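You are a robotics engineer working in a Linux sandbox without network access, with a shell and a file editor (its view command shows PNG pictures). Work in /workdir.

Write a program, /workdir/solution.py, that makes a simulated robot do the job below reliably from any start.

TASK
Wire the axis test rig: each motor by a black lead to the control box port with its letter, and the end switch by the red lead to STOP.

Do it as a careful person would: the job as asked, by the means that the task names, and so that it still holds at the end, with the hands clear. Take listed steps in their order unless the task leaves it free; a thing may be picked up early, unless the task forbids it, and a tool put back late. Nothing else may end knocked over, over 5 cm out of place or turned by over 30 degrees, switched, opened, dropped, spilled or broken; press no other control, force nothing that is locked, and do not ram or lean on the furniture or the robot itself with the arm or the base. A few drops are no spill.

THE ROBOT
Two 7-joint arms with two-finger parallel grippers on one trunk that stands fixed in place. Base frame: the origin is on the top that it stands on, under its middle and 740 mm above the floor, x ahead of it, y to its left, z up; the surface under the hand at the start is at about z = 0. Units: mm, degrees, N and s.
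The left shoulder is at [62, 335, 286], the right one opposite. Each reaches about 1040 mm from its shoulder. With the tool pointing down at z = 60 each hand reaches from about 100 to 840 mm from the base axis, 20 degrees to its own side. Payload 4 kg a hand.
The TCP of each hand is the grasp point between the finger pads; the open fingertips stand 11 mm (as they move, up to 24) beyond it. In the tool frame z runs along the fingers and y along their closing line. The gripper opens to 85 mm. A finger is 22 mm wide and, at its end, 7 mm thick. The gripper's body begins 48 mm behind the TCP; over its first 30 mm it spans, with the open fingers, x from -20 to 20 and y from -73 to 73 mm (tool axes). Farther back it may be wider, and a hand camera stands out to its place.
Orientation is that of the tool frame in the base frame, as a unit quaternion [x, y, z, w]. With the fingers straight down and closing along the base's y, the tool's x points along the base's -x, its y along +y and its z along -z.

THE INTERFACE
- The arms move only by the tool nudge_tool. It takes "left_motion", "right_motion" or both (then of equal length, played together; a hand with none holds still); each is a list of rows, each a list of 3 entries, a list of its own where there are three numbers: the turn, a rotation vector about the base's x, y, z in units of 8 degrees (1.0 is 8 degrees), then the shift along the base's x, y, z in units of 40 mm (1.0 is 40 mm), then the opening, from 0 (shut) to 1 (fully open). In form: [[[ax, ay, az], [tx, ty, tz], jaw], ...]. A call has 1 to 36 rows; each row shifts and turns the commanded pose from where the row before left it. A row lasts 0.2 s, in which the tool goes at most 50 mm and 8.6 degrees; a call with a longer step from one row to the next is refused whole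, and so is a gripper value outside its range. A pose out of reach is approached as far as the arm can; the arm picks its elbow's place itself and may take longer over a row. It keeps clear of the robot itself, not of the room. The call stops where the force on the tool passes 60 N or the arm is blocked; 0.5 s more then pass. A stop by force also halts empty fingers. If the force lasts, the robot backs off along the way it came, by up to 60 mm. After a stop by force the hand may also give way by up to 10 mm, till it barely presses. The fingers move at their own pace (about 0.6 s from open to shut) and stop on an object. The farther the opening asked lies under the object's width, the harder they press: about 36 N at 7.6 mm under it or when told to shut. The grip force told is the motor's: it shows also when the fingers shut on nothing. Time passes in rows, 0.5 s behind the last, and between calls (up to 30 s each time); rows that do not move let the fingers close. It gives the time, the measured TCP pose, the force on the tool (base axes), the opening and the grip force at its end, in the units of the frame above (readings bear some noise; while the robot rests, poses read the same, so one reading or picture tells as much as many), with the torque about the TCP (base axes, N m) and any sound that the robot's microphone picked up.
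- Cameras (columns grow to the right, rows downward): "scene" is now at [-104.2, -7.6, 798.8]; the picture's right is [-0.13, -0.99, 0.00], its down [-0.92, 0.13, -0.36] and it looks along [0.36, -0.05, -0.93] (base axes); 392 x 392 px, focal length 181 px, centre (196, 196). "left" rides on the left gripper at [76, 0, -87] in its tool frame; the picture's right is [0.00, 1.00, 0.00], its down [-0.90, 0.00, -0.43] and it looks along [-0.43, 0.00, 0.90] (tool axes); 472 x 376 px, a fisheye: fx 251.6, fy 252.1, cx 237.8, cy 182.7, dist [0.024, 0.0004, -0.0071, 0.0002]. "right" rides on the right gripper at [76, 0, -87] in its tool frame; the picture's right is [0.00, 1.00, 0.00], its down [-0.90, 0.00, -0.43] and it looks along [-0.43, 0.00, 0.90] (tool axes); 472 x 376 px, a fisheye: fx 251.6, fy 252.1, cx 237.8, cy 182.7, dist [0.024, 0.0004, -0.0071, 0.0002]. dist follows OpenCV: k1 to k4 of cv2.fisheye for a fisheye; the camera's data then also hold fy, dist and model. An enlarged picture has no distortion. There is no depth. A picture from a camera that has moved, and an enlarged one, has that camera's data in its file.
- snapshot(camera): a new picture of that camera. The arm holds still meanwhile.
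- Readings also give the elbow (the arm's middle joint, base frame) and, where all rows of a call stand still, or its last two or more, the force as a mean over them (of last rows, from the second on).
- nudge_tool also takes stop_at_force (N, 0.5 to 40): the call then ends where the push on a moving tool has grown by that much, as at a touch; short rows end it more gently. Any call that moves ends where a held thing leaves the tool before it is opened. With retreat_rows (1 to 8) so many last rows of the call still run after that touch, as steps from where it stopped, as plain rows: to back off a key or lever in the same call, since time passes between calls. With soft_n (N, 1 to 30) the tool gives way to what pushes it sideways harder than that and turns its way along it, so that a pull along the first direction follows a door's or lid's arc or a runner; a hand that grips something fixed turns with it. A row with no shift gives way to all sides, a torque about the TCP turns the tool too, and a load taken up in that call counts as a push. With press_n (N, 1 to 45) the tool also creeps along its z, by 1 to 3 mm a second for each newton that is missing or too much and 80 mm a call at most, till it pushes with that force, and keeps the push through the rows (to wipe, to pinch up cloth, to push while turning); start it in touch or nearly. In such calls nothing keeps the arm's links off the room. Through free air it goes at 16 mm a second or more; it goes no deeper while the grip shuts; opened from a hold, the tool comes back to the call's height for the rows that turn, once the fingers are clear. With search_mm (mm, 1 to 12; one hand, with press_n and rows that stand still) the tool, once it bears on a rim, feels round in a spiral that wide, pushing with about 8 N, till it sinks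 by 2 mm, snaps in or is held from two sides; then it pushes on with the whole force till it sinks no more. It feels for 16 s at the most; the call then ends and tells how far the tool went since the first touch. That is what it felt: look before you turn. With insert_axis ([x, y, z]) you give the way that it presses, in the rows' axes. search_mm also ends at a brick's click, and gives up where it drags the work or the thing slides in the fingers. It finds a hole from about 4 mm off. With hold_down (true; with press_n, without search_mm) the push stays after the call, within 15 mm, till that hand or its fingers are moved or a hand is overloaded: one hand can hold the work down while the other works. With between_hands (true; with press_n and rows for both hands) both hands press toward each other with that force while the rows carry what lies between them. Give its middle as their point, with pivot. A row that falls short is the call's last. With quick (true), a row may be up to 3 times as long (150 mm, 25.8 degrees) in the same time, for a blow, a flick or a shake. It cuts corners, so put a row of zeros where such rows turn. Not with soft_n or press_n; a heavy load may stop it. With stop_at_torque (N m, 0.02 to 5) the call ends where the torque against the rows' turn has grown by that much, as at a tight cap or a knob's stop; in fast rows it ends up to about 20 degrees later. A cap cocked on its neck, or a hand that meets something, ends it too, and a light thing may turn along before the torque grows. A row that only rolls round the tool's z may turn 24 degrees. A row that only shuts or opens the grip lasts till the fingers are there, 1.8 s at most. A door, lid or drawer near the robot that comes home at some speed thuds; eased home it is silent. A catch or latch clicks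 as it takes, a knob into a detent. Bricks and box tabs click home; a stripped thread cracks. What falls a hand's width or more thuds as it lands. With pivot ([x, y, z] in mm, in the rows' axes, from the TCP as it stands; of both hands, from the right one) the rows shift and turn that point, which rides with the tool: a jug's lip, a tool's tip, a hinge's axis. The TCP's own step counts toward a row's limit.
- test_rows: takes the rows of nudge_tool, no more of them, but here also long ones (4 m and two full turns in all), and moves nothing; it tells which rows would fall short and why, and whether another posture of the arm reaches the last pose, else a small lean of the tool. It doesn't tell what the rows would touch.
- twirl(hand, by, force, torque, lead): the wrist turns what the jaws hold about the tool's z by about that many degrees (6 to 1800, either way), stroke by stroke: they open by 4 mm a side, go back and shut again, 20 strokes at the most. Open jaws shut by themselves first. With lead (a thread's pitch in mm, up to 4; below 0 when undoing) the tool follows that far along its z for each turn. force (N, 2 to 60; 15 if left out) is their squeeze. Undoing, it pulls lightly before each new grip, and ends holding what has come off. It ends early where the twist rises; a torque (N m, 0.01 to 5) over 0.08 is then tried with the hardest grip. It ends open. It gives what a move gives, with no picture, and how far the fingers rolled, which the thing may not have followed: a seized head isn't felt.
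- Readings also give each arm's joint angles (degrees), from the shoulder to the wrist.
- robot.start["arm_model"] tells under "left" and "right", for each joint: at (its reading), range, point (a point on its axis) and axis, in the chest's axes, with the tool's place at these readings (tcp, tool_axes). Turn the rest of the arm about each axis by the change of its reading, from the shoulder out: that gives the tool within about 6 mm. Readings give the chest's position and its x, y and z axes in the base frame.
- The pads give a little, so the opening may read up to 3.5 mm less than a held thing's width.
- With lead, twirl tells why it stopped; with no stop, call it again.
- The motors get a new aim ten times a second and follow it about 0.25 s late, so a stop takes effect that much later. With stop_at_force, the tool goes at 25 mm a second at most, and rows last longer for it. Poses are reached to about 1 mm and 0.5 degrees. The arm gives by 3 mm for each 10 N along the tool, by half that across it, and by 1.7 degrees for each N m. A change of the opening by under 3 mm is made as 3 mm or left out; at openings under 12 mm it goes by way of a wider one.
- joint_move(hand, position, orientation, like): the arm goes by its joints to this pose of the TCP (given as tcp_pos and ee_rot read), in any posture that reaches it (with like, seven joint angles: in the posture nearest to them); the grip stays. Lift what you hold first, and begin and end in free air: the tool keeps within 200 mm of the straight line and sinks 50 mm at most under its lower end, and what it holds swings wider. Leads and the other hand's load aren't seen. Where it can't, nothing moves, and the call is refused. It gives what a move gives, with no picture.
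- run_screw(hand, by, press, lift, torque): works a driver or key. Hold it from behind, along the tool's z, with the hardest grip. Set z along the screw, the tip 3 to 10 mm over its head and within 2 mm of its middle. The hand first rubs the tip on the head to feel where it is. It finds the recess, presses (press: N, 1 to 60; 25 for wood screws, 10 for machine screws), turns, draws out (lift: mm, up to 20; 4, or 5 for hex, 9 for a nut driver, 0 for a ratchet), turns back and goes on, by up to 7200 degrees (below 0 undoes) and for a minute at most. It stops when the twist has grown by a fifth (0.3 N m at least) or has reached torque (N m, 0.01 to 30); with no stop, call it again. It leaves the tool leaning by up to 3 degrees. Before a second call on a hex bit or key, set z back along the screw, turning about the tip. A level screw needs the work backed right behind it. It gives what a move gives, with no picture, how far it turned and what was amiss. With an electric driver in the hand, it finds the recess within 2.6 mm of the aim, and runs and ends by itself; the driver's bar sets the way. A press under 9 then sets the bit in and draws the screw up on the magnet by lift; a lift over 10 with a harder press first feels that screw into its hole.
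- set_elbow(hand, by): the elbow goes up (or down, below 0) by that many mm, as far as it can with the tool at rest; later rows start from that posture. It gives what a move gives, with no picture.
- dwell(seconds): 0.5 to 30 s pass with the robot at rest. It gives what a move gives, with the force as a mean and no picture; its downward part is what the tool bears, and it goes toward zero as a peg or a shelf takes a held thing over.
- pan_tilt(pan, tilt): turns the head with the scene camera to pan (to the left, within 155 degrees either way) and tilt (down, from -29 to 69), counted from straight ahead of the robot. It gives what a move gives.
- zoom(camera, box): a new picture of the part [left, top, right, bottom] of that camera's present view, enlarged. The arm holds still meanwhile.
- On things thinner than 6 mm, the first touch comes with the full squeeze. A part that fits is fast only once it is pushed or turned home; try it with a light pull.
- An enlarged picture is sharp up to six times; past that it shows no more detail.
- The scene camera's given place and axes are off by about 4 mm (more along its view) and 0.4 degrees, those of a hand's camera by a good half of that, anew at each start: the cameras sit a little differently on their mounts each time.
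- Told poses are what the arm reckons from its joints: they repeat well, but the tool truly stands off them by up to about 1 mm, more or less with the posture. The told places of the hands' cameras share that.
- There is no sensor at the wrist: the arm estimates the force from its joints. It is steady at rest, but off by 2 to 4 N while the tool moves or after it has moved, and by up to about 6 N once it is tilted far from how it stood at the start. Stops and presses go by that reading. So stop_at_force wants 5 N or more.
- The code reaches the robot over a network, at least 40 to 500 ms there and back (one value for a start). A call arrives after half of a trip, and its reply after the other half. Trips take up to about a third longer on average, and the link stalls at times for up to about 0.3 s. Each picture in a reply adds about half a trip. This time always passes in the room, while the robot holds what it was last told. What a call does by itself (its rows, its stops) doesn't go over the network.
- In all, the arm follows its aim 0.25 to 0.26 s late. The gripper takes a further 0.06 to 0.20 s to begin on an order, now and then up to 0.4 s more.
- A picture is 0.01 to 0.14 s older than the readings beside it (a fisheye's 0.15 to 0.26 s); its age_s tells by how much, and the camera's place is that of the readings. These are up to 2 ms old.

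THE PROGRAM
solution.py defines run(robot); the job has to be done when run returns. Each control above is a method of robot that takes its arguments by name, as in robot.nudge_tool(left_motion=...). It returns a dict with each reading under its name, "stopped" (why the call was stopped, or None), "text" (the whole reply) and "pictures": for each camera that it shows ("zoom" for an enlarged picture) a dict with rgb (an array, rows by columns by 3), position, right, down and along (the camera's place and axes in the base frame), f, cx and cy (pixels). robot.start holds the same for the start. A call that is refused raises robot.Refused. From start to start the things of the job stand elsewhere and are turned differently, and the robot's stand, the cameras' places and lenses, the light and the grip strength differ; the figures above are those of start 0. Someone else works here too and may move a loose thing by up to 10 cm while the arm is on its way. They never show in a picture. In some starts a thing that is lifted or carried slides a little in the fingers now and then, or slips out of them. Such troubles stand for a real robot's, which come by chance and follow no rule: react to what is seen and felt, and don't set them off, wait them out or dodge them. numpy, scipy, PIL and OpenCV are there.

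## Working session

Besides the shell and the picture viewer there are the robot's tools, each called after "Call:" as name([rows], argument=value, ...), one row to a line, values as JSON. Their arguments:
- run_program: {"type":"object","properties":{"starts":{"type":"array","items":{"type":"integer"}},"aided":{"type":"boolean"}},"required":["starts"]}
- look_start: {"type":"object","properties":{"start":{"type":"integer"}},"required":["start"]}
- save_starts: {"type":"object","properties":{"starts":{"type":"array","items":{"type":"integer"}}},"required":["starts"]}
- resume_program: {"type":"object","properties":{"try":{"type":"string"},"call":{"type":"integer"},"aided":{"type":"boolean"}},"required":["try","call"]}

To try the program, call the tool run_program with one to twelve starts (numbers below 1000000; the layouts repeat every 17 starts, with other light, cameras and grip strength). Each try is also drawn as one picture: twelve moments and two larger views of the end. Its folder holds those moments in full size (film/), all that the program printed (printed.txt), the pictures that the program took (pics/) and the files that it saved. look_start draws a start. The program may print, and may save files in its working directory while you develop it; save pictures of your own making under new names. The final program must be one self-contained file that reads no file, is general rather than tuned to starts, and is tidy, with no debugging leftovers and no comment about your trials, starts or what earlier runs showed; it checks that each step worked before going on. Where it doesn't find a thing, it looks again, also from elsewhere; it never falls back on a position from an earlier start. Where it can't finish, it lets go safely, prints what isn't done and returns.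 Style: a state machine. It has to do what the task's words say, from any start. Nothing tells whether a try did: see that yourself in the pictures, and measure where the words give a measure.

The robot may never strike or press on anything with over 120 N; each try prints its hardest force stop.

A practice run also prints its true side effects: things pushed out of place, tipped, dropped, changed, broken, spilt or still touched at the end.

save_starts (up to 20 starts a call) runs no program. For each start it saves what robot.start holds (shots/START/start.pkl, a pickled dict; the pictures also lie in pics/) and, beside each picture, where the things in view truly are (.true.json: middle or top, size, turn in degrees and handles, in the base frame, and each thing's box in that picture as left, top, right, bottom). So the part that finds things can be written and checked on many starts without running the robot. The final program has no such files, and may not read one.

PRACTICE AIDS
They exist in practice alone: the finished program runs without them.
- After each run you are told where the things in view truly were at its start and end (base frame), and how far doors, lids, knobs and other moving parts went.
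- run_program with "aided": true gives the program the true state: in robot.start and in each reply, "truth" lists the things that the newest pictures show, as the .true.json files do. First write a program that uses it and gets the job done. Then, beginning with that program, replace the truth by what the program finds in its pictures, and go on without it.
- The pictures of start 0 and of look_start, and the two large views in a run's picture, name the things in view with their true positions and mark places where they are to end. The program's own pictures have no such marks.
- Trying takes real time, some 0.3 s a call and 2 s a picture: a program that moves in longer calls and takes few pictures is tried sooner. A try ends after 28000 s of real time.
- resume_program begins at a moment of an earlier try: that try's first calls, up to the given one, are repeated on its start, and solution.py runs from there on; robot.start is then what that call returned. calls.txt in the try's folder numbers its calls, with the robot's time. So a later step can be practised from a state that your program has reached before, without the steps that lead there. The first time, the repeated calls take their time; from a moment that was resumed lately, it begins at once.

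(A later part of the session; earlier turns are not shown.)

View /workdir/dev/mont0.png

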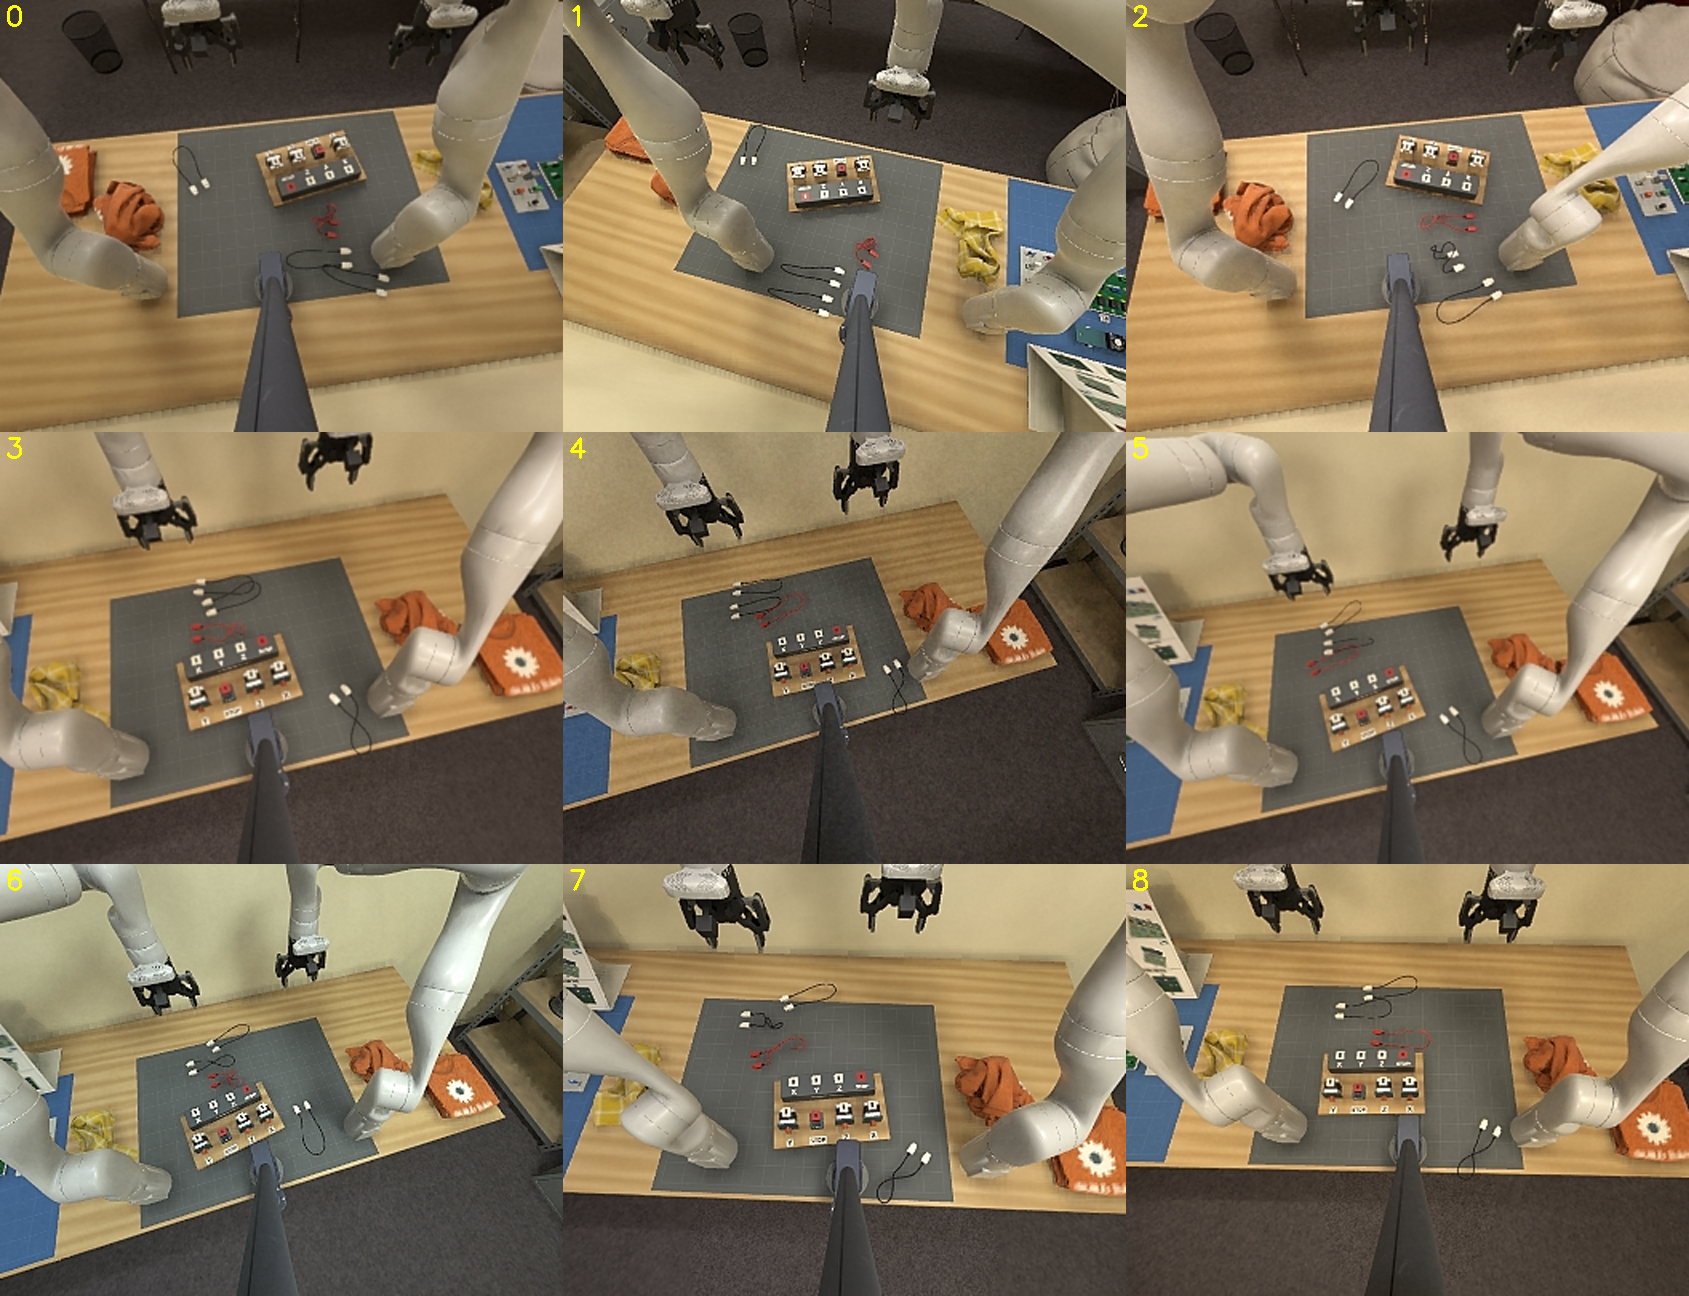

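View /workdir/dev/mont1.png

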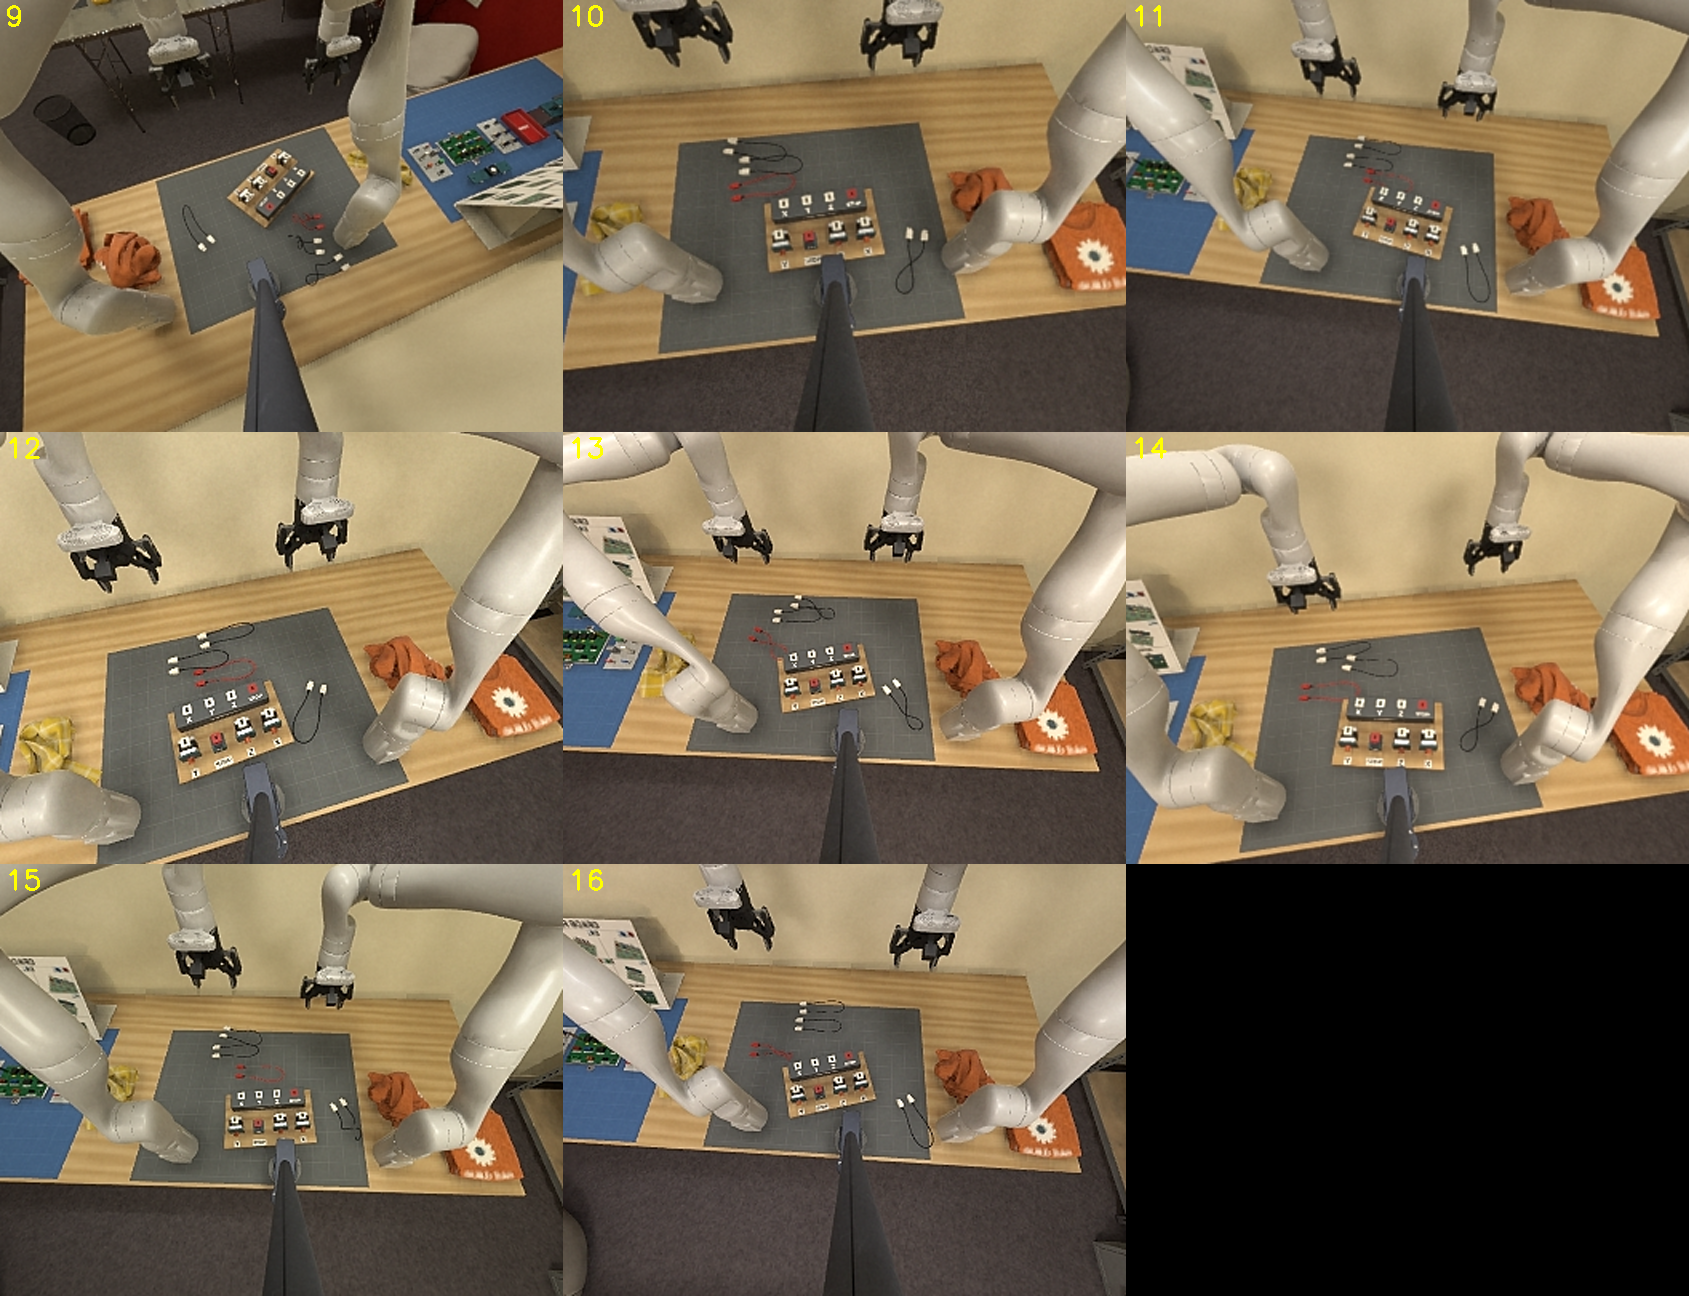

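```bash
cd /workdir; cat > dev/lib0.py <<'E'
import numpy as np, cv2, pickle
from scipy.spatial.transform import Rotation as Rot
def pose(r,h):
    return np.array(r[h+'_tcp_pos'],float), Rot.from_quat(r[h+'_ee_rot'])
def rows(p0,R0,p1,R1,jaw,step=45,ang=8):
    rv=(R1*R0.inv()).as_rotvec(degrees=True)
    d=np.array(p1,float)-p0
    n=int(max(1,np.ceil(np.linalg.norm(d)/step),np.ceil(np.linalg.norm(rv)/ang)))
    return [[list(rv/n/8),list(d/n/40),jaw] for _ in range(n)]
def down(yaw=0,pitch=0):
    return Rot.from_euler('z',yaw,degrees=True)*Rot.from_euler('y',pitch,degrees=True)*Rot.from_quat([0,1,0,0])
def project(c,P):
    P=np.atleast_2d(P)-c['position']
    x,y,z=P@c['right'],P@c['down'],P@c['along']
    if c.get('model')=='fisheye':
        r=np.hypot(x,y); t=np.arctan2(r,z); k=c['dist']
        td=t*(1+k[0]*t**2+k[1]*t**4+k[2]*t**6+k[3]*t**8)
        s=td/np.maximum(r,1e-9)
        return np.stack([c['cx']+c['f']*x*s,c['cy']+c['fy']*y*s],1)
    return np.stack([c['cx']+c['f']*x/z,c['cy']+c.get('fy',c['f'])*y/z],1)
E
cat dev/lib0.py > solution.py; cat >> solution.py <<'E'
import time
def run(robot):
    r=robot.start
    T=r['truth']
    print(T)
    T=T['things'] if isinstance(T,dict) else T
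    rig=[t for t in T if t['name']=='axis test rig'][0]
    sc=r['pictures']['scene']
    def zoomat(cam,c,P,half):
        u,v=project(c,P)[0]
        z=robot.zoom(camera=cam,box=[u-half,v-half,u+half,v+half])
        print({k:(v if k!='rgb' else v.shape) for k,v in z['pictures']['zoom'].items()}, z['time'] if 'time' in z else None)
        return z
    zoomat('scene',sc,rig['centre'],45)
    h='left'
    p,R=pose(r,h)
    c=np.array(rig['centre'])
    r=robot.nudge_tool(left_motion=rows(p,R,[c[0]+100,c[1],220],down(0,-25),1.0))
    print(r['text'],r['pictures'].keys())
    z=robot.snapshot(camera='left')
    print(z['text'])
    cam=z['pictures']['left']
    zoomat('left',cam,c,120)
    p,R=pose(r,h)
    r=robot.nudge_tool(left_motion=rows(p,R,[c[0]+100,c[1],130],down(0,-10),1.0))
    print(r['text'],r['pictures'].keys())
    cam=r['pictures']['left']
    zoomat('left',cam,c+[45,0,10],50)
    zoomat('left',cam,c+[-30,0,30],50)
    pl=[t for t in T if 'plug' in t['name'] and t['centre'][1]>0]
    for t in pl[::2]:
        p,R=pose(r,h)
        c=np.array(t['centre'])
        r=robot.nudge_tool(left_motion=rows(p,R,[c[0]+40,c[1],70],down(0,0),1.0))
        cam=r['pictures']['left']
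        zoomat('left',cam,c+[20,0,0],70)
E
```

```text
(no output)
```

Call:
run_program(starts=[7], aided=true)

```text
start 7: the program crashed; ended at 3 s after 4 calls; force stops 0; side effects: none; picture: runs/003_start7/film.png
truly, at the start (base frame, mm): black motor lead middle [450.0, 257.0, 15.0]; motor plug middle [441.0, 325.0, 6.0], turned -158.0 degrees; motor plug middle [481.0, 328.0, 6.0], turned -60.0 degrees; black motor lead middle [573.0, 120.0, 4.0]; motor plug middle [514.0, 197.0, 6.0], turned 72.0 degrees; motor plug middle [549.0, 216.0, 6.0], turned 80.0 degrees; black motor lead middle [0.0, -119.0, 12.0]; motor plug middle [77.0, -162.0, 6.0], turned 16.0 degrees; motor plug middle [54.0, -196.0, 6.0], turned -90.0 degrees; red switch lead middle [363.0, 201.0, 10.0]; switch plug middle [303.0, 266.0, 6.0], turned -72.0 degrees; switch plug middle [341.0, 279.0, 6.0], turned 110.0 degrees; axis test rig middle [178.0, 52.0, 34.0], turned -83.0 degrees
truly, at the end (base frame, mm): black motor lead middle [450.0, 257.0, 15.0]; motor plug middle [441.0, 325.0, 6.0], turned -158.0 degrees; motor plug middle [481.0, 328.0, 6.0], turned -60.0 degrees; black motor lead middle [573.0, 120.0, 4.0]; motor plug middle [514.0, 197.0, 6.0], turned 72.0 degrees; motor plug middle [549.0, 216.0, 6.0], turned 80.0 degrees; black motor lead middle [0.0, -119.0, 12.0]; motor plug middle [77.0, -162.0, 6.0], turned 16.0 degrees; motor plug middle [54.0, -196.0, 6.0], turned -90.0 degrees; red switch lead middle [363.0, 201.0, 10.0]; switch plug middle [303.0, 266.0, 6.0], turned -72.0 degrees; switch plug middle [341.0, 279.0, 6.0], turned 110.0 degrees; axis test rig middle [178.0, 52.0, 34.0], turned -83.0 degrees
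: [0.0, 11.0]}, {'name': 'motor plug', 'centre': [54.0, -196.0, 6.0], 'size': [11.0, 16.0, 37.0], 'yaw': -90.0, 'tilt': 90, 'foot_top_z': [0.0, 11.0]}, {'name': 'red switch lead', 'centre': [363.0, 201.0, 10.0], 'corners': [[308.0, 249.0, 6.0], [378.0, 139.0, 9.0], [403.0, 161.0, 2.0], [347.0, 262.0, 6.0]], 'top_z': 25.0}, {'name': 'switch plug', 'centre': [303.0, 266.0, 6.0], 'size': [11.0, 13.0, 37.0], 'yaw': -72.0, 'tilt': 89, 'foot_top_z': [0.0, 12.0]}, {'name': 'switch plug', 'centre': [341.0, 279.0, 6.0], 'size': [11.0, 13.0, 37.0], 'yaw': 110.0, 'tilt': 90, 'foot_top_z': [0.0, 11.0]}, {'name': 'axis test rig', 'centre': [178.0, 52.0, 34.0], 'size': [300.0, 190.0, 68.0], 'yaw': -83.0, 'tilt': 0, 'foot_top_z': [0.0, 68.0]}]
{'position': array([-99.4,   2. , 802.2]), 'right': array([ 0.0329, -0.9995,  0.    ]), 'down': array([-0.9092, -0.03  , -0.4152]), 'along': array([ 0.415 ,  0.0137, -0.9097]), 'f': 842.7, 'cx': 238.2, 'cy': 128.5, 'age_s': 0.025, 'rgb': (392, 392, 3)} None
time: 2.1
left_tcp_pos: [278.4, 52.2, 219.3]
left_ee_rot: [-0.001, 0.976, 0.003, 0.216]
left_force: [-1.3, 1.0, 0.6]
left_torque: [0.05, -0.22, -0.02]
left_gripper_width: 85.2
left_gripper_force: 0.1
left_joint angles: [123.8, 10.2, 59.4, 124.4, 21.2, 42.1, 99.6]
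left_elbow: [23.0, 259.2, 699.0]
right_tcp_pos: [452.7, -80.3, 360.9]
right_ee_rot: [0.0, 1.0, -0.001, -0.001]
right_force: [0.0, -0.1, 0.1]
right_torque: [0.01, -0.02, 0.0]
right_gripper_width: 85.2
right_gripper_force: 0.1
right_joint angles: [21.2, 22.3, -17.8, 69.9, 6.7, 89.0, 142.1]
right_elbow: [208.9, -278.0, 675.9]
left joints allow a turn about the tool's z of: [80.0, -220.0]
chest position: [0.1, -0.0, 285.7]
chest axes: [[1.0, 0.0, 0.0], [0.0, 1.0, 0.0], [0.0, 0.0, 1.0]]
head pan, tilt: [1.9, 65.5] dict_keys([])
taken
Traceback (most recent call last):
  File "solution.py", line 43, in run
    zoomat('left',cam,c,120)
    ~~~~~~^^^^^^^^^^^^^^^^^^
  File "solution.py", line 31, in zoomat
    z=robot.zoom(camera=cam,box=[u-half,v-half,u+half,v+half])
Refused: -157.48992602540608 is not a number from 0 to 376
```

```bash
cd /workdir; cat dev/lib0.py > solution.py; cat >> solution.py <<'E'
import time
def run(robot):
    r=robot.start
    T=r['truth']
    T=T['things'] if isinstance(T,dict) else T
    rig=[t for t in T if t['name']=='axis test rig'][0]
    sc=r['pictures']['scene']
    def zoomat(cam,c,P,half):
        u,v=project(c,P)[0]
        H,W=c['rgb'].shape[:2]
        z=robot.zoom(camera=cam,box=[max(0,u-half),max(0,v-half),min(W,u+half),min(H,v+half)])
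        print({k:(v if k!='rgb' else v.shape) for k,v in z['pictures']['zoom'].items()}, z.keys())
        return z
    h='left'
    p,R=pose(r,h)
    c=np.array(rig['centre'])
    r=robot.nudge_tool(left_motion=rows(p,R,[c[0]+30,c[1],200],down(0,25),1.0))
    print(r['text'],r['pictures'].keys())
    z=robot.snapshot(camera='left')
    print(z['text'],z.keys())
    cam=z['pictures']['left']
    zoomat('left',cam,c,150)
    p,R=pose(r,h)
    r=robot.nudge_tool(left_motion=rows(p,R,[c[0]+40,c[1],110],down(0,10),1.0))
    print(r['text'],r['pictures'].keys())
    cam=robot.snapshot(camera='left')['pictures']['left']
    zoomat('left',cam,c+[45,0,10],60)
    zoomat('left',cam,c+[-30,0,30],60)
    pl=[t for t in T if 'plug' in t['name'] and t['centre'][1]>0]
    for t in pl[::2]:
        p,R=pose(r,h)
        c=np.array(t['centre'])
        r=robot.nudge_tool(left_motion=rows(p,R,[c[0]+60,c[1],80],down(0,0),1.0))
        cam=robot.snapshot(camera='left')['pictures']['left']
        zoomat('left',cam,c+[20,0,0],70)
E
```

```text
(no output)
```

Call:
run_program(starts=[7], aided=true)

```text
start 7: the program ran to its end; ended at 15 s after 16 calls; force stops 0; side effects: none; picture: runs/004_start7/film.png
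truly, at the start (base frame, mm): black motor lead middle [450.0, 257.0, 15.0]; motor plug middle [441.0, 325.0, 6.0], turned -158.0 degrees; motor plug middle [481.0, 328.0, 6.0], turned -60.0 degrees; black motor lead middle [573.0, 120.0, 4.0]; motor plug middle [514.0, 197.0, 6.0], turned 72.0 degrees; motor plug middle [549.0, 216.0, 6.0], turned 80.0 degrees; black motor lead middle [0.0, -119.0, 12.0]; motor plug middle [77.0, -162.0, 6.0], turned 16.0 degrees; motor plug middle [54.0, -196.0, 6.0], turned -90.0 degrees; red switch lead middle [363.0, 201.0, 10.0]; switch plug middle [303.0, 266.0, 6.0], turned -72.0 degrees; switch plug middle [341.0, 279.0, 6.0], turned 110.0 degrees; axis test rig middle [178.0, 52.0, 34.0], turned -83.0 degrees
truly, at the end (base frame, mm): black motor lead middle [450.0, 257.0, 15.0]; motor plug middle [441.0, 325.0, 6.0], turned -158.0 degrees; motor plug middle [481.0, 328.0, 6.0], turned -60.0 degrees; black motor lead middle [573.0, 120.0, 4.0]; motor plug middle [514.0, 197.0, 6.0], turned 72.0 degrees; motor plug middle [549.0, 216.0, 6.0], turned 80.0 degrees; black motor lead middle [0.0, -119.0, 12.0]; motor plug middle [77.0, -162.0, 6.0], turned 16.0 degrees; motor plug middle [54.0, -196.0, 6.0], turned -90.0 degrees; red switch lead middle [363.0, 201.0, 10.0]; switch plug middle [303.0, 266.0, 6.0], turned -72.0 degrees; switch plug middle [341.0, 279.0, 6.0], turned 110.0 degrees; axis test rig middle [178.0, 52.0, 34.0], turned -83.0 degrees; yellow towel middle [247.0, 606.0, 19.0], its own corners [[304.0, 553.0, 1.0], [344.0, 627.0, 1.0], [125.0, 639.0, 1.0], [178.0, 476.0, 1.0]], 27% lying open
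75.4, -49.5, 96.9, 115.9, 34.6, 65.3, 85.6]
left_elbow: [376.2, 342.9, 564.1]
left hand out of reach, approached as far as the arm can: row 2 (row 2: joint 1 at its end (1 is at the shoulder); short by 21.0 mm and 3.0 degrees)
right_tcp_pos: [452.6, -80.4, 361.0]
right_ee_rot: [0.0, 1.0, -0.001, 0.0]
right_force: [-0.1, -0.1, 0.1]
right_torque: [0.0, -0.03, 0.0]
right_gripper_width: 85.2
right_gripper_force: 0.1
right_joint angles: [21.2, 22.2, -17.8, 69.9, 6.7, 88.9, 142.1]
right_elbow: [208.9, -278.0, 675.9]
left joints allow a turn about the tool's z of: [100.0, -260.0]
chest position: [0.1, -0.0, 285.7]
chest axes: [[1.0, 0.0, 0.0], [0.0, 1.0, 0.0], [0.0, 0.0, 1.0]]
head pan, tilt: [1.9, 65.5] dict_keys([])
{'position': array([171. ,  53.6, 266.5]), 'right': array([-0.0076,  0.9999, -0.0085]), 'down': array([0.9922, 0.0086, 0.1245]), 'along': array([ 0.1245, -0.0075, -0.9922]), 'f': 935.6, 'cx': 235.8, 'cy': 130.0, 'age_s': 0.225, 'rgb': (472, 472, 3)} dict_keys(['stopped', 'text', '3.72 times; it has an f, cx and cy of its own', 'truth', 'pictures'])
{'position': array([171.1,  53.5, 266.5]), 'right': array([-0.0076,  0.9999, -0.0085]), 'down': array([0.9921, 0.0086, 0.1247]), 'along': array([ 0.1247, -0.0075, -0.9921]), 'f': 901.9, 'cx': 233.7, 'cy': 472.2, 'age_s': 0.207, 'rgb': (472, 472, 3)} dict_keys(['stopped', 'text', '3.58 times; it has an f, cx and cy of its own', 'truth', 'pictures'])
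{'position': array([426.6, 325.7, 167.3]), 'right': array([2.3e-03, 1.0e+00, 8.0e-04]), 'down': array([ 0.9027, -0.0024,  0.4304]), 'along': array([ 4.304e-01, -3.000e-04, -9.027e-01]), 'f': 757.7, 'cx': 240.1, 'cy': 437.2, 'age_s': 0.198, 'rgb': (472, 472, 3)} dict_keys(['stopped', 'text', '3.01 times; it has an f, cx and cy of its own', 'truth', 'pictures'])
{'position': array([499.7, 200.7, 167.2]), 'right': array([1.9e-03, 1.0e+00, 6.0e-04]), 'down': array([ 0.9032, -0.002 ,  0.4291]), 'along': array([ 4.291e-01, -3.000e-04, -9.032e-01]), 'f': 757.7, 'cx': 249.7, 'cy': 435.4, 'age_s': 0.195, 'rgb': (472, 472, 3)} dict_keys(['stopped', 'text', '3.01 times; it has an f, cx and cy of its own', 'truth', 'pictures'])
{'position': array([289.1, 265.5, 167. ]), 'right': array([0.0019, 1.    , 0.0105]), 'down': array([ 0.9037, -0.0062,  0.4281]), 'along': array([ 0.4281,  0.0087, -0.9037]), 'f': 757.1, 'cx': 242.2, 'cy': 436.8, 'age_s': 0.227, 'rgb': (472, 472, 3)} dict_keys(['stopped', 'text', '3.01 times; it has an f, cx and cy of its own', 'truth', 'pictures'])
```

```bash
cd /workdir; ls -R runs/004_start7; cat runs/004_start7/calls.txt | cut -c1-200; grep -n "out of reach\|tcp_pos\|joint ang" runs/004_start7/printed.txt | cut -c1-250
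```

```text
runs/004_start7:
calls.txt
film
film.png
pics
printed.txt
solution.py

runs/004_start7/film:
00_0s.png
01_0s.png
02_8s.png
03_8s.png
04_8s.png
05_8s.png
06_14s.png
07_14s.png
08_14s.png
09_14s.png
10_15s.png
11_15s.png

runs/004_start7/pics:
000_left.json
000_left.png
000_right.json
000_right.png
000_scene.json
000_scene.png
002_left.json
002_left.png
003_zoom.json
003_zoom.png
005_left.json
005_left.png
006_zoom.json
006_zoom.png
007_zoom.json
007_zoom.png
010_left.json
010_left.png
011_zoom.json
011_zoom.png
013_left.json
013_left.png
014_zoom.json
014_zoom.png
017_left.json
017_left.png
018_zoom.json
018_zoom.png
1 2.2 s nudge_tool
2 2.5 s snapshot
3 2.7 s zoom
4 4.0 s nudge_tool
5 4.2 s snapshot
6 4.5 s zoom
7 4.8 s zoom
8 8.2 s nudge_tool
9 8.3 s snapshot
10 8.7 s zoom
11 11.0 s nudge_tool
12 11.2 s snapshot
13 11.5 s zoom
14 14.1 s nudge_tool
15 14.2 s snapshot
16 14.6 s zoom
2:left_tcp_pos: [207.5, 51.8, 200.2]
8:left_joint angles: [175.7, -40.7, 105.5, 109.7, 17.1, 69.0, 103.2]
10:right_tcp_pos: [452.6, -80.4, 360.9]
16:right_joint angles: [21.2, 22.2, -17.8, 69.9, 6.7, 88.9, 142.1]
25:left_tcp_pos: [214.6, 51.6, 159.9]
31:left_joint angles: [175.4, -49.5, 96.9, 115.9, 34.6, 65.3, 85.6]
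33:left hand out of reach, approached as far as the arm can: row 2 (row 2: joint 1 at its end (1 is at the shoulder); short by 21.0 mm and 3.0 degrees)
34:right_tcp_pos: [452.6, -80.4, 361.0]
40:right_joint angles: [21.2, 22.2, -17.8, 69.9, 6.7, 88.9, 142.1]
```

View /workdir/runs/004_start7/film.png

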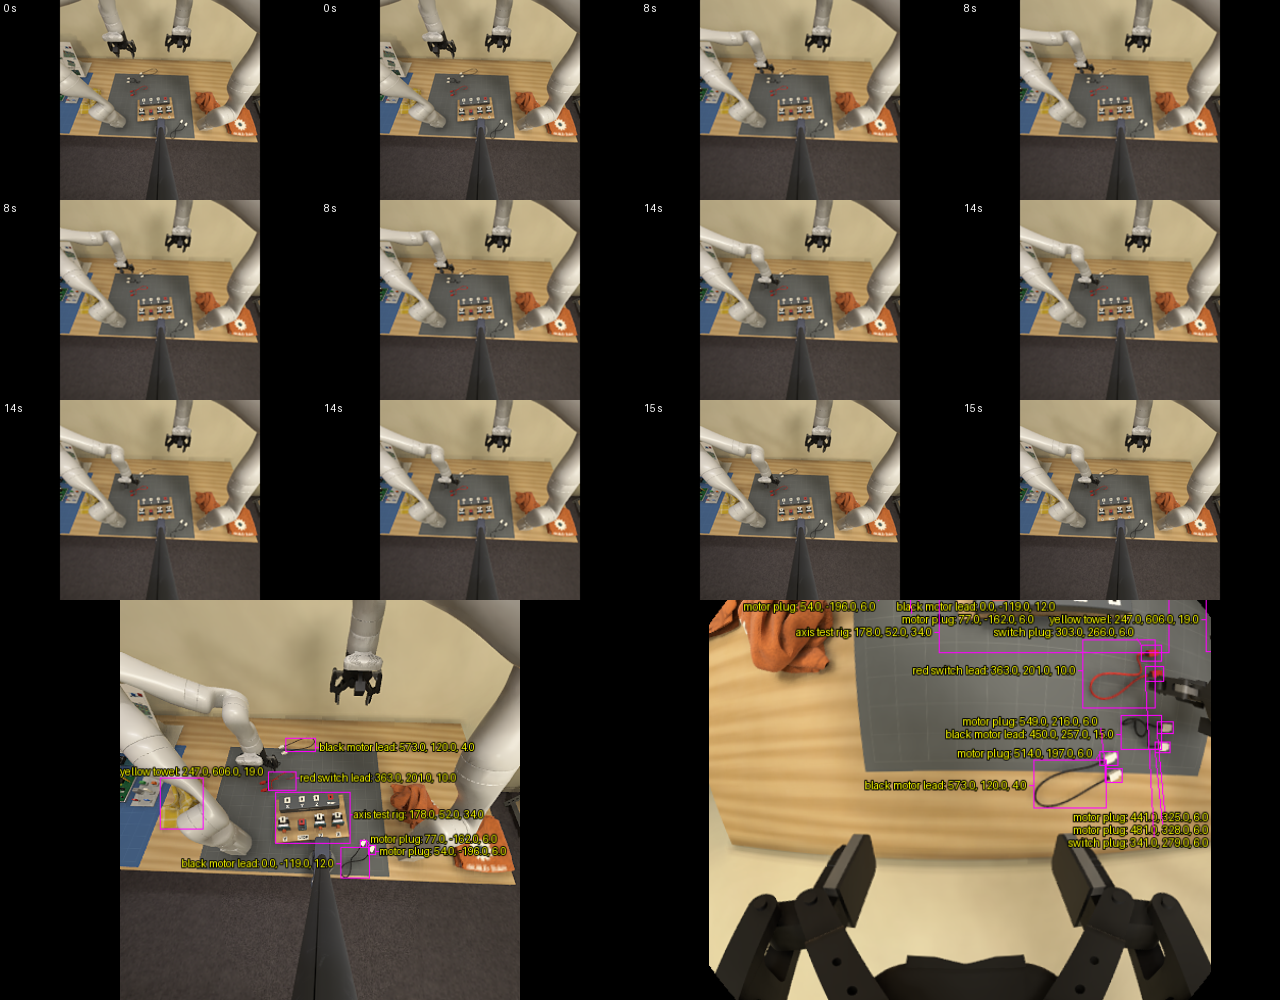

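```bash
cd /workdir; cat > dev/mont.py <<'E'
import sys, cv2, numpy as np
out=sys.argv[1]; cols=int(sys.argv[2]); sc=float(sys.argv[3]); fs=sys.argv[4:]
ims=[cv2.imread(f) for f in fs]
ims=[cv2.resize(i,None,fx=sc,fy=sc,interpolation=cv2.INTER_CUBIC if sc>=1 else cv2.INTER_AREA) for i in ims]
H=max(i.shape[0] for i in ims); W=max(i.shape[1] for i in ims)
R=(len(ims)+cols-1)//cols
M=np.zeros((R*H,cols*W,3),np.uint8)
for k,(i,f) in enumerate(zip(ims,fs)):
    cv2.putText(i,f.split('/')[-1][:-4],(3,14),0,0.5,(0,255,255),1)
    M[k//cols*H:k//cols*H+i.shape[0],k%cols*W:k%cols*W+i.shape[1]]=i
cv2.imwrite(out,M)
E
P=runs/004_start7/pics; python3 dev/mont.py dev/a.png 2 1.6 $P/002_left.png $P/003_zoom.png $P/006_zoom.png $P/007_zoom.png;  python3 dev/mont.py dev/b.png 2 1.6 $P/010_left.png $P/011_zoom.png $P/014_zoom.png $P/018_zoom.png
```

```text
(no output)
```

View /workdir/dev/a.png

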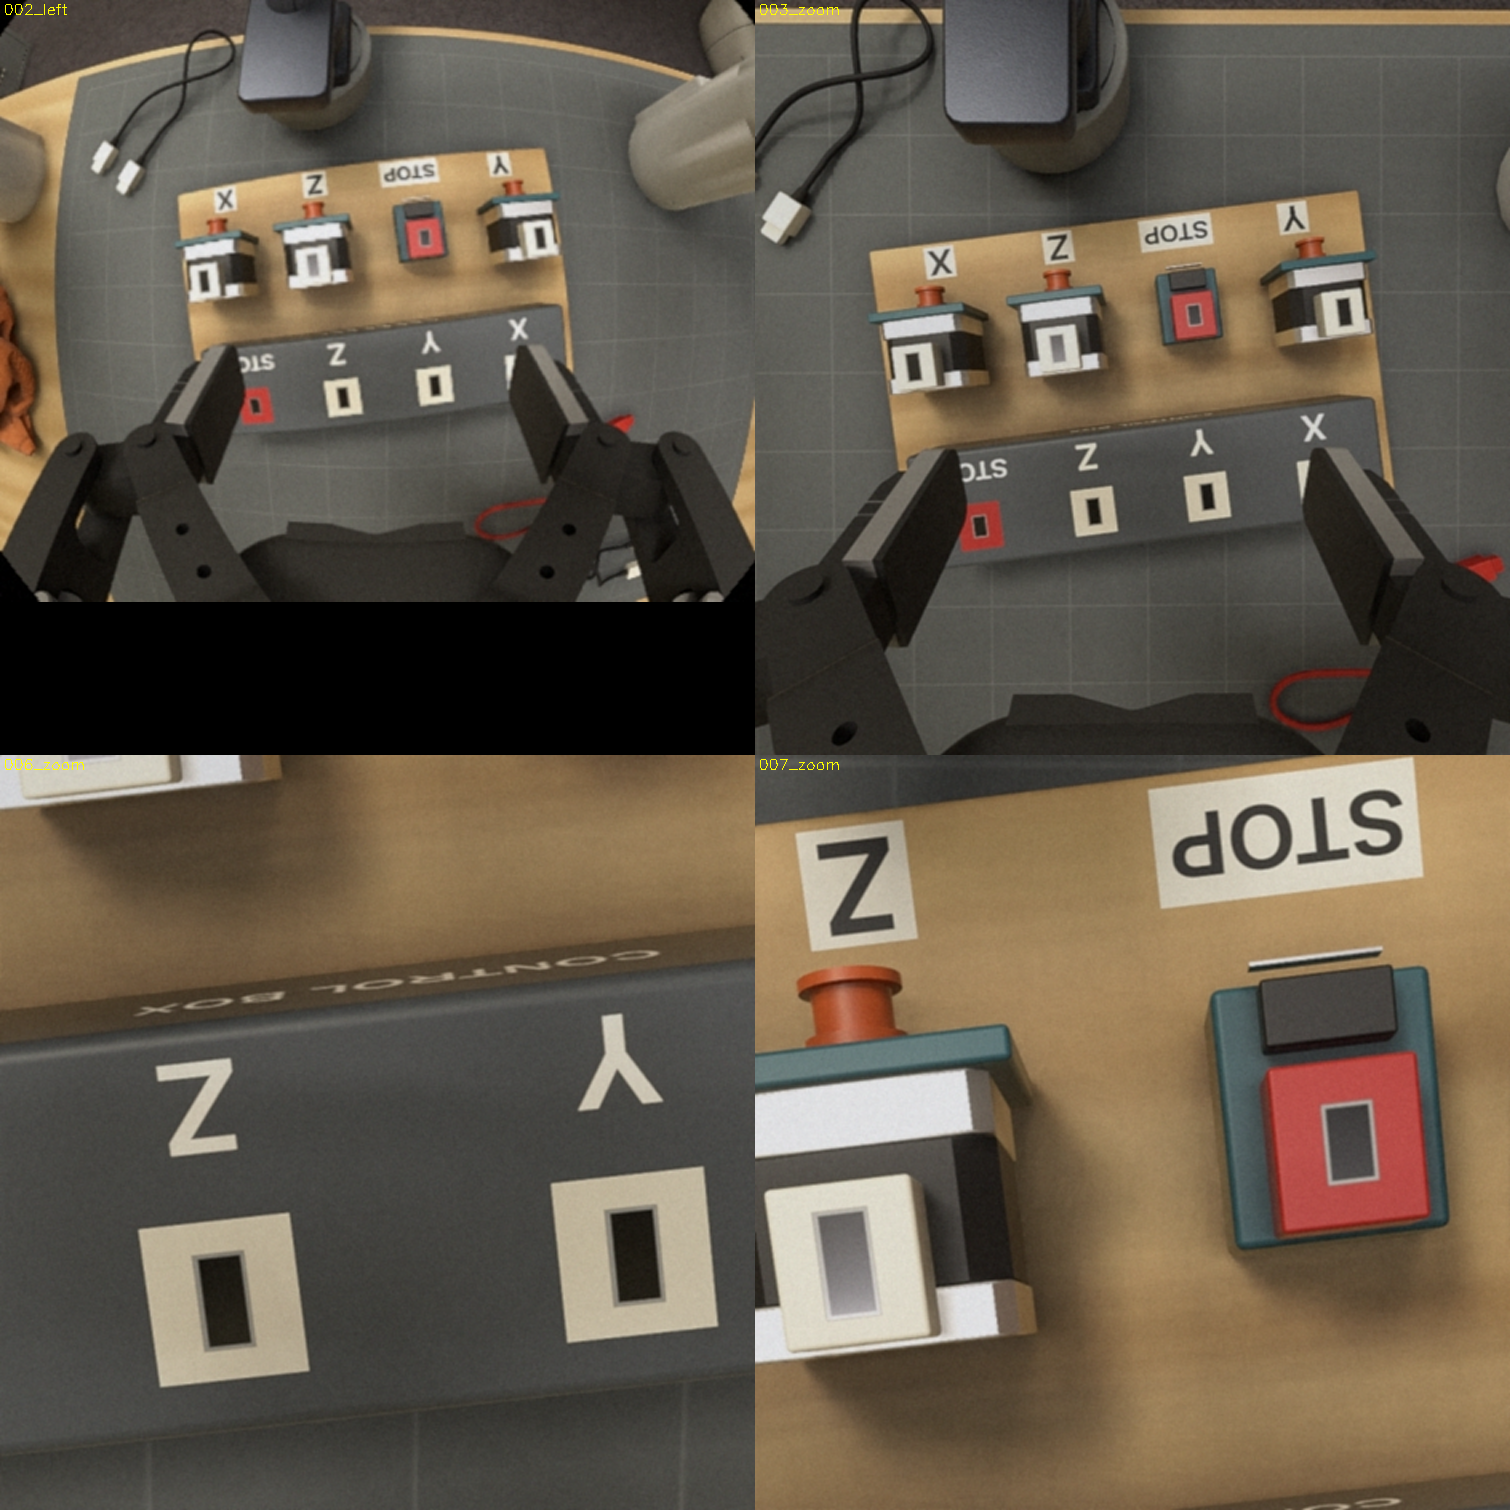

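View /workdir/dev/b.png

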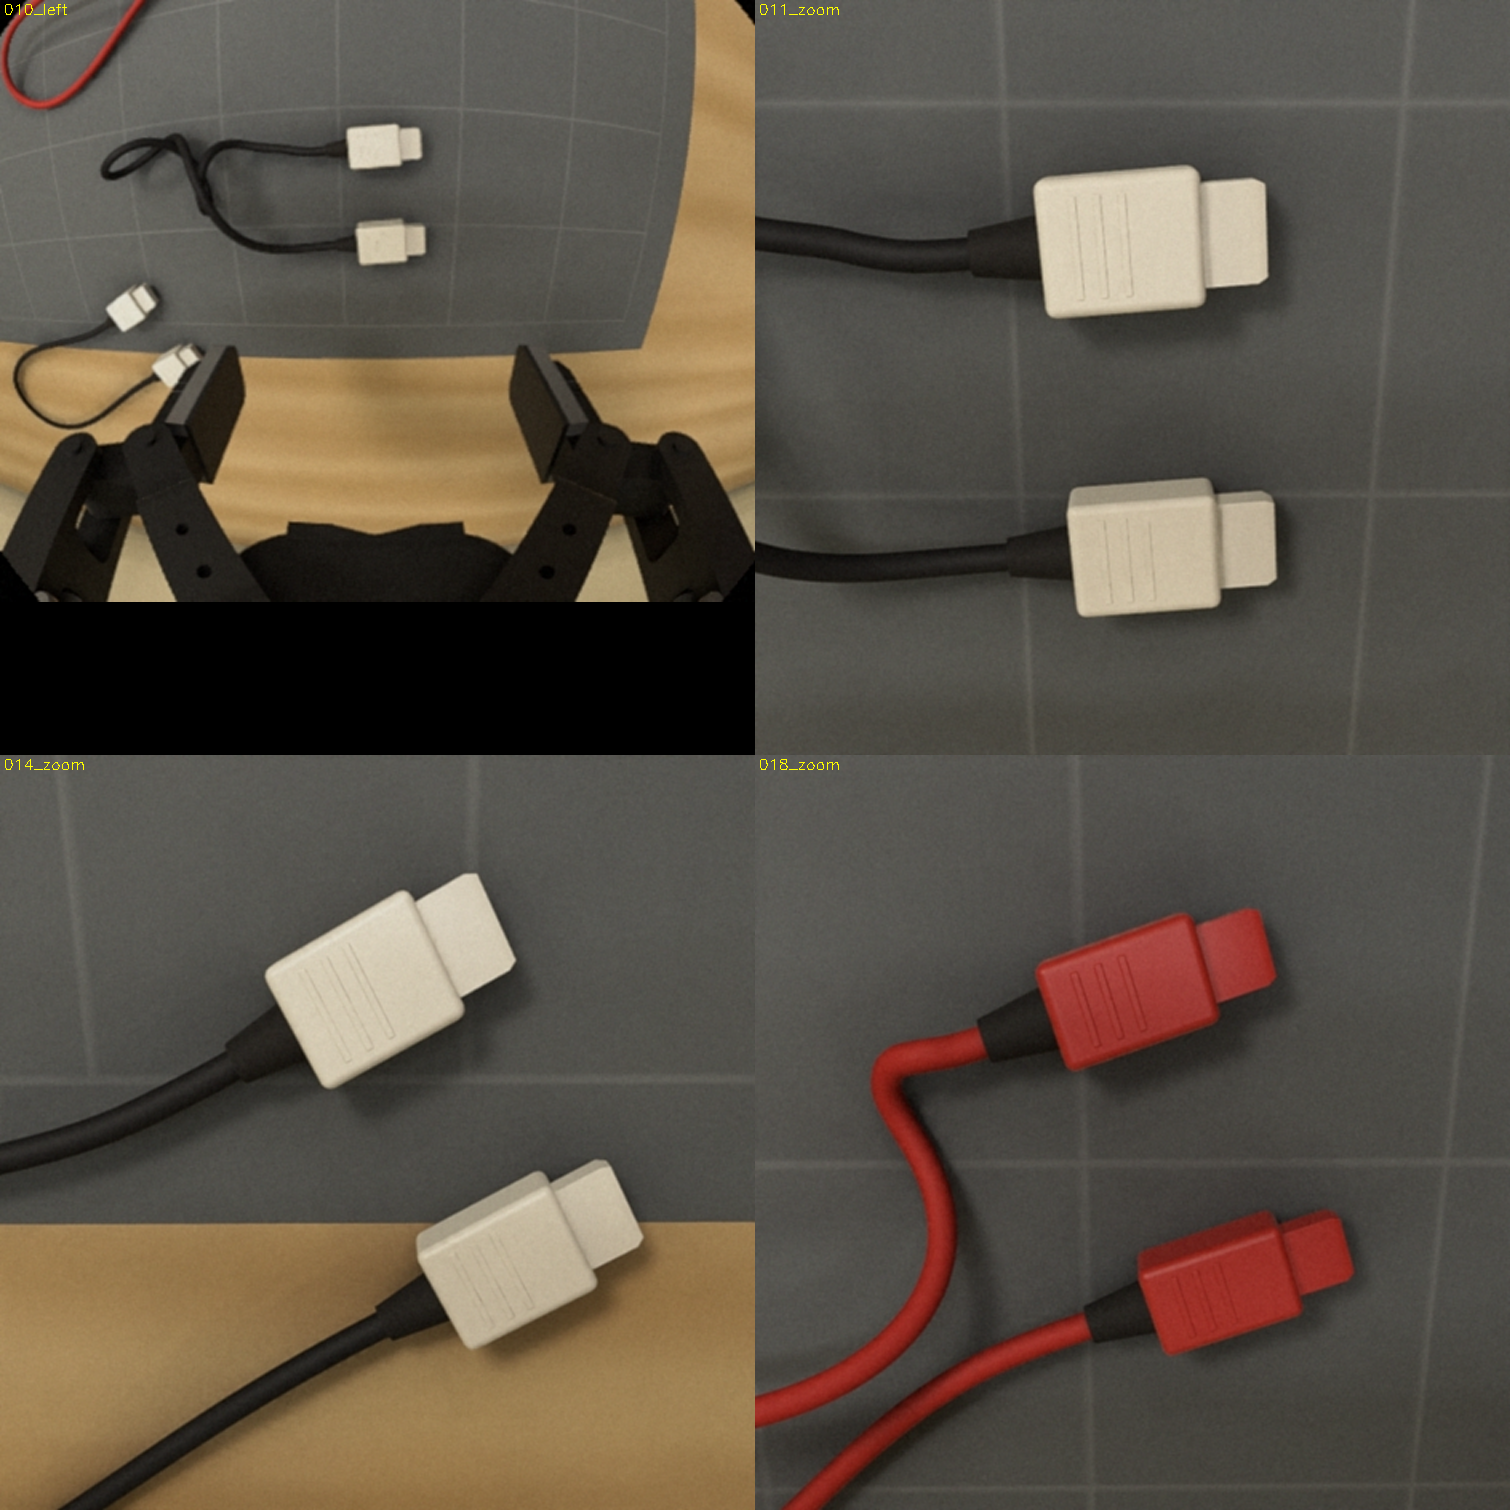

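```bash
cd /workdir; cat > dev/geo.py <<'E'
import json, numpy as np, cv2
def load(p):
    c=json.load(open(p+'.json')); c={k:(np.array(v) if isinstance(v,list) else v) for k,v in c.items()}
    c['rgb']=cv2.imread(p+'.png')[...,::-1].copy(); return c
def ray(c,uv):
    uv=np.atleast_2d(uv).astype(float)
    x=(uv[:,0]-c['cx'])/c['f']; y=(uv[:,1]-c['cy'])/c.get('fy',c['f'])
    if c.get('model')=='fisheye':
        td=np.hypot(x,y); t=td.copy(); k=c['dist']
        for _ in range(8): t=td/(1+k[0]*t**2+k[1]*t**4+k[2]*t**6+k[3]*t**8)
        s=np.sin(t)/np.maximum(td,1e-9); d=np.stack([x*s,y*s,np.cos(t)],1)
    else:
        d=np.stack([x,y,np.ones_like(x)],1); d/=np.linalg.norm(d,axis=1)[:,None]
    return d@np.stack([c['right'],c['down'],c['along']])
def onz(c,uv,z):
    d=ray(c,uv); return c['position']+d*((z-c['position'][2])/d[:,2])[:,None]
def tri(cs,uvs):
    A=np.zeros((3,3)); b=np.zeros(3)
    for c,uv in zip(cs,uvs):
        d=ray(c,uv)[0]; M=np.eye(3)-np.outer(d,d); A+=M; b+=M@c['position']
    return np.linalg.solve(A,b)
E
cat > dev/t1.py <<'E'
from geo import *
np.set_printoptions(precision=1,suppress=True)
c=load('../runs/004_start7/pics/011_zoom')
P=lambda *a:(np.array(a).reshape(-1,2)-[755,0])/1.6
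b=onz(c,P(1033,177,1198,164,1207,306,1044,319),11); print(b,np.linalg.norm(np.diff(b,axis=0),axis=1))
t=onz(c,P(1201,181,1265,177,1269,283,1206,288),8); print(t,np.linalg.norm(np.diff(t,axis=0),axis=1))
t=onz(c,P(1036,216,968,230,972,277,1040,280,800,222,800,254),5.5); print(t,np.linalg.norm(np.diff(t,axis=0),axis=1))
c=load('../runs/004_start7/pics/018_zoom')
P=lambda *a:(np.array(a).reshape(-1,2)-[755,755])/1.6
b=onz(c,P(1034,962,1189,911,1221,1020,1069,1072),11); print(b,np.linalg.norm(np.diff(b,axis=0),axis=1))
t=onz(c,P(1196,925,1259,904,1278,981,1219,1002),8); print(t,np.linalg.norm(np.diff(t,axis=0),axis=1))
E
cd dev; python3 t1.py; cd ..; python3 - <<'E'
import json,numpy as np
for s in range(17):
    for t in json.load(open(f'shots/{s}/pics/000_scene.true.json'))['things']:
        if 'lead' in t['name'] and t['top_z']<9: 
            c=np.array(t['corners']); print(s,t['name'],np.linalg.norm(c-np.roll(c,1,0),axis=1).round())
E
```

```text
[[432.5 313.2  11. ]
 [431.1 332.8  11. ]
 [447.2 334.2  11. ]
 [448.7 313.9  11. ]] [19.6 16.1 20.3]
[[433.1 333.3   8. ]
 [432.7 341.    8. ]
 [444.9 342.    8. ]
 [445.5 334.2   8. ]] [ 7.7 12.2  7.9]
[[437.2 313.    5.5]
 [438.8 304.4   5.5]
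 [444.3 304.6   5.5]
 [444.7 313.2   5.5]
 [437.8 283.6   5.5]
 [441.5 283.1   5.5]] [ 8.7  5.6  8.6 30.4  3.8]
[[297.9 254.2  11. ]
 [292.4 272.6  11. ]
 [304.5 276.7  11. ]
 [310.6 258.   11. ]] [19.2 12.8 19.6]
[[294.  273.6   8. ]
 [291.7 281.1   8. ]
 [300.3 283.8   8. ]
 [302.7 276.6   8. ]] [7.8 9.  7.6]
2 black motor lead [ 39. 139.  40. 135.]
4 black motor lead [138.  36. 139.  39.]
5 red switch lead [ 40. 142.  34. 142.]
6 black motor lead [ 41. 138.  39. 136.]
6 black motor lead [132.  43. 135.  39.]
7 black motor lead [ 40. 138.  35. 139.]
10 black motor lead [134.  38. 139.  40.]
10 red switch lead [ 40. 139.  36. 140.]
11 black motor lead [138.  39. 135.  40.]
12 black motor lead [134.  39. 139.  40.]
12 black motor lead [ 36. 140.  40. 139.]
12 red switch lead [ 40. 136.  38. 140.]
14 red switch lead [140.  35. 140.  40.]
15 red switch lead [136.  39. 139.  40.]
16 black motor lead [139.  35. 138.  40.]
```

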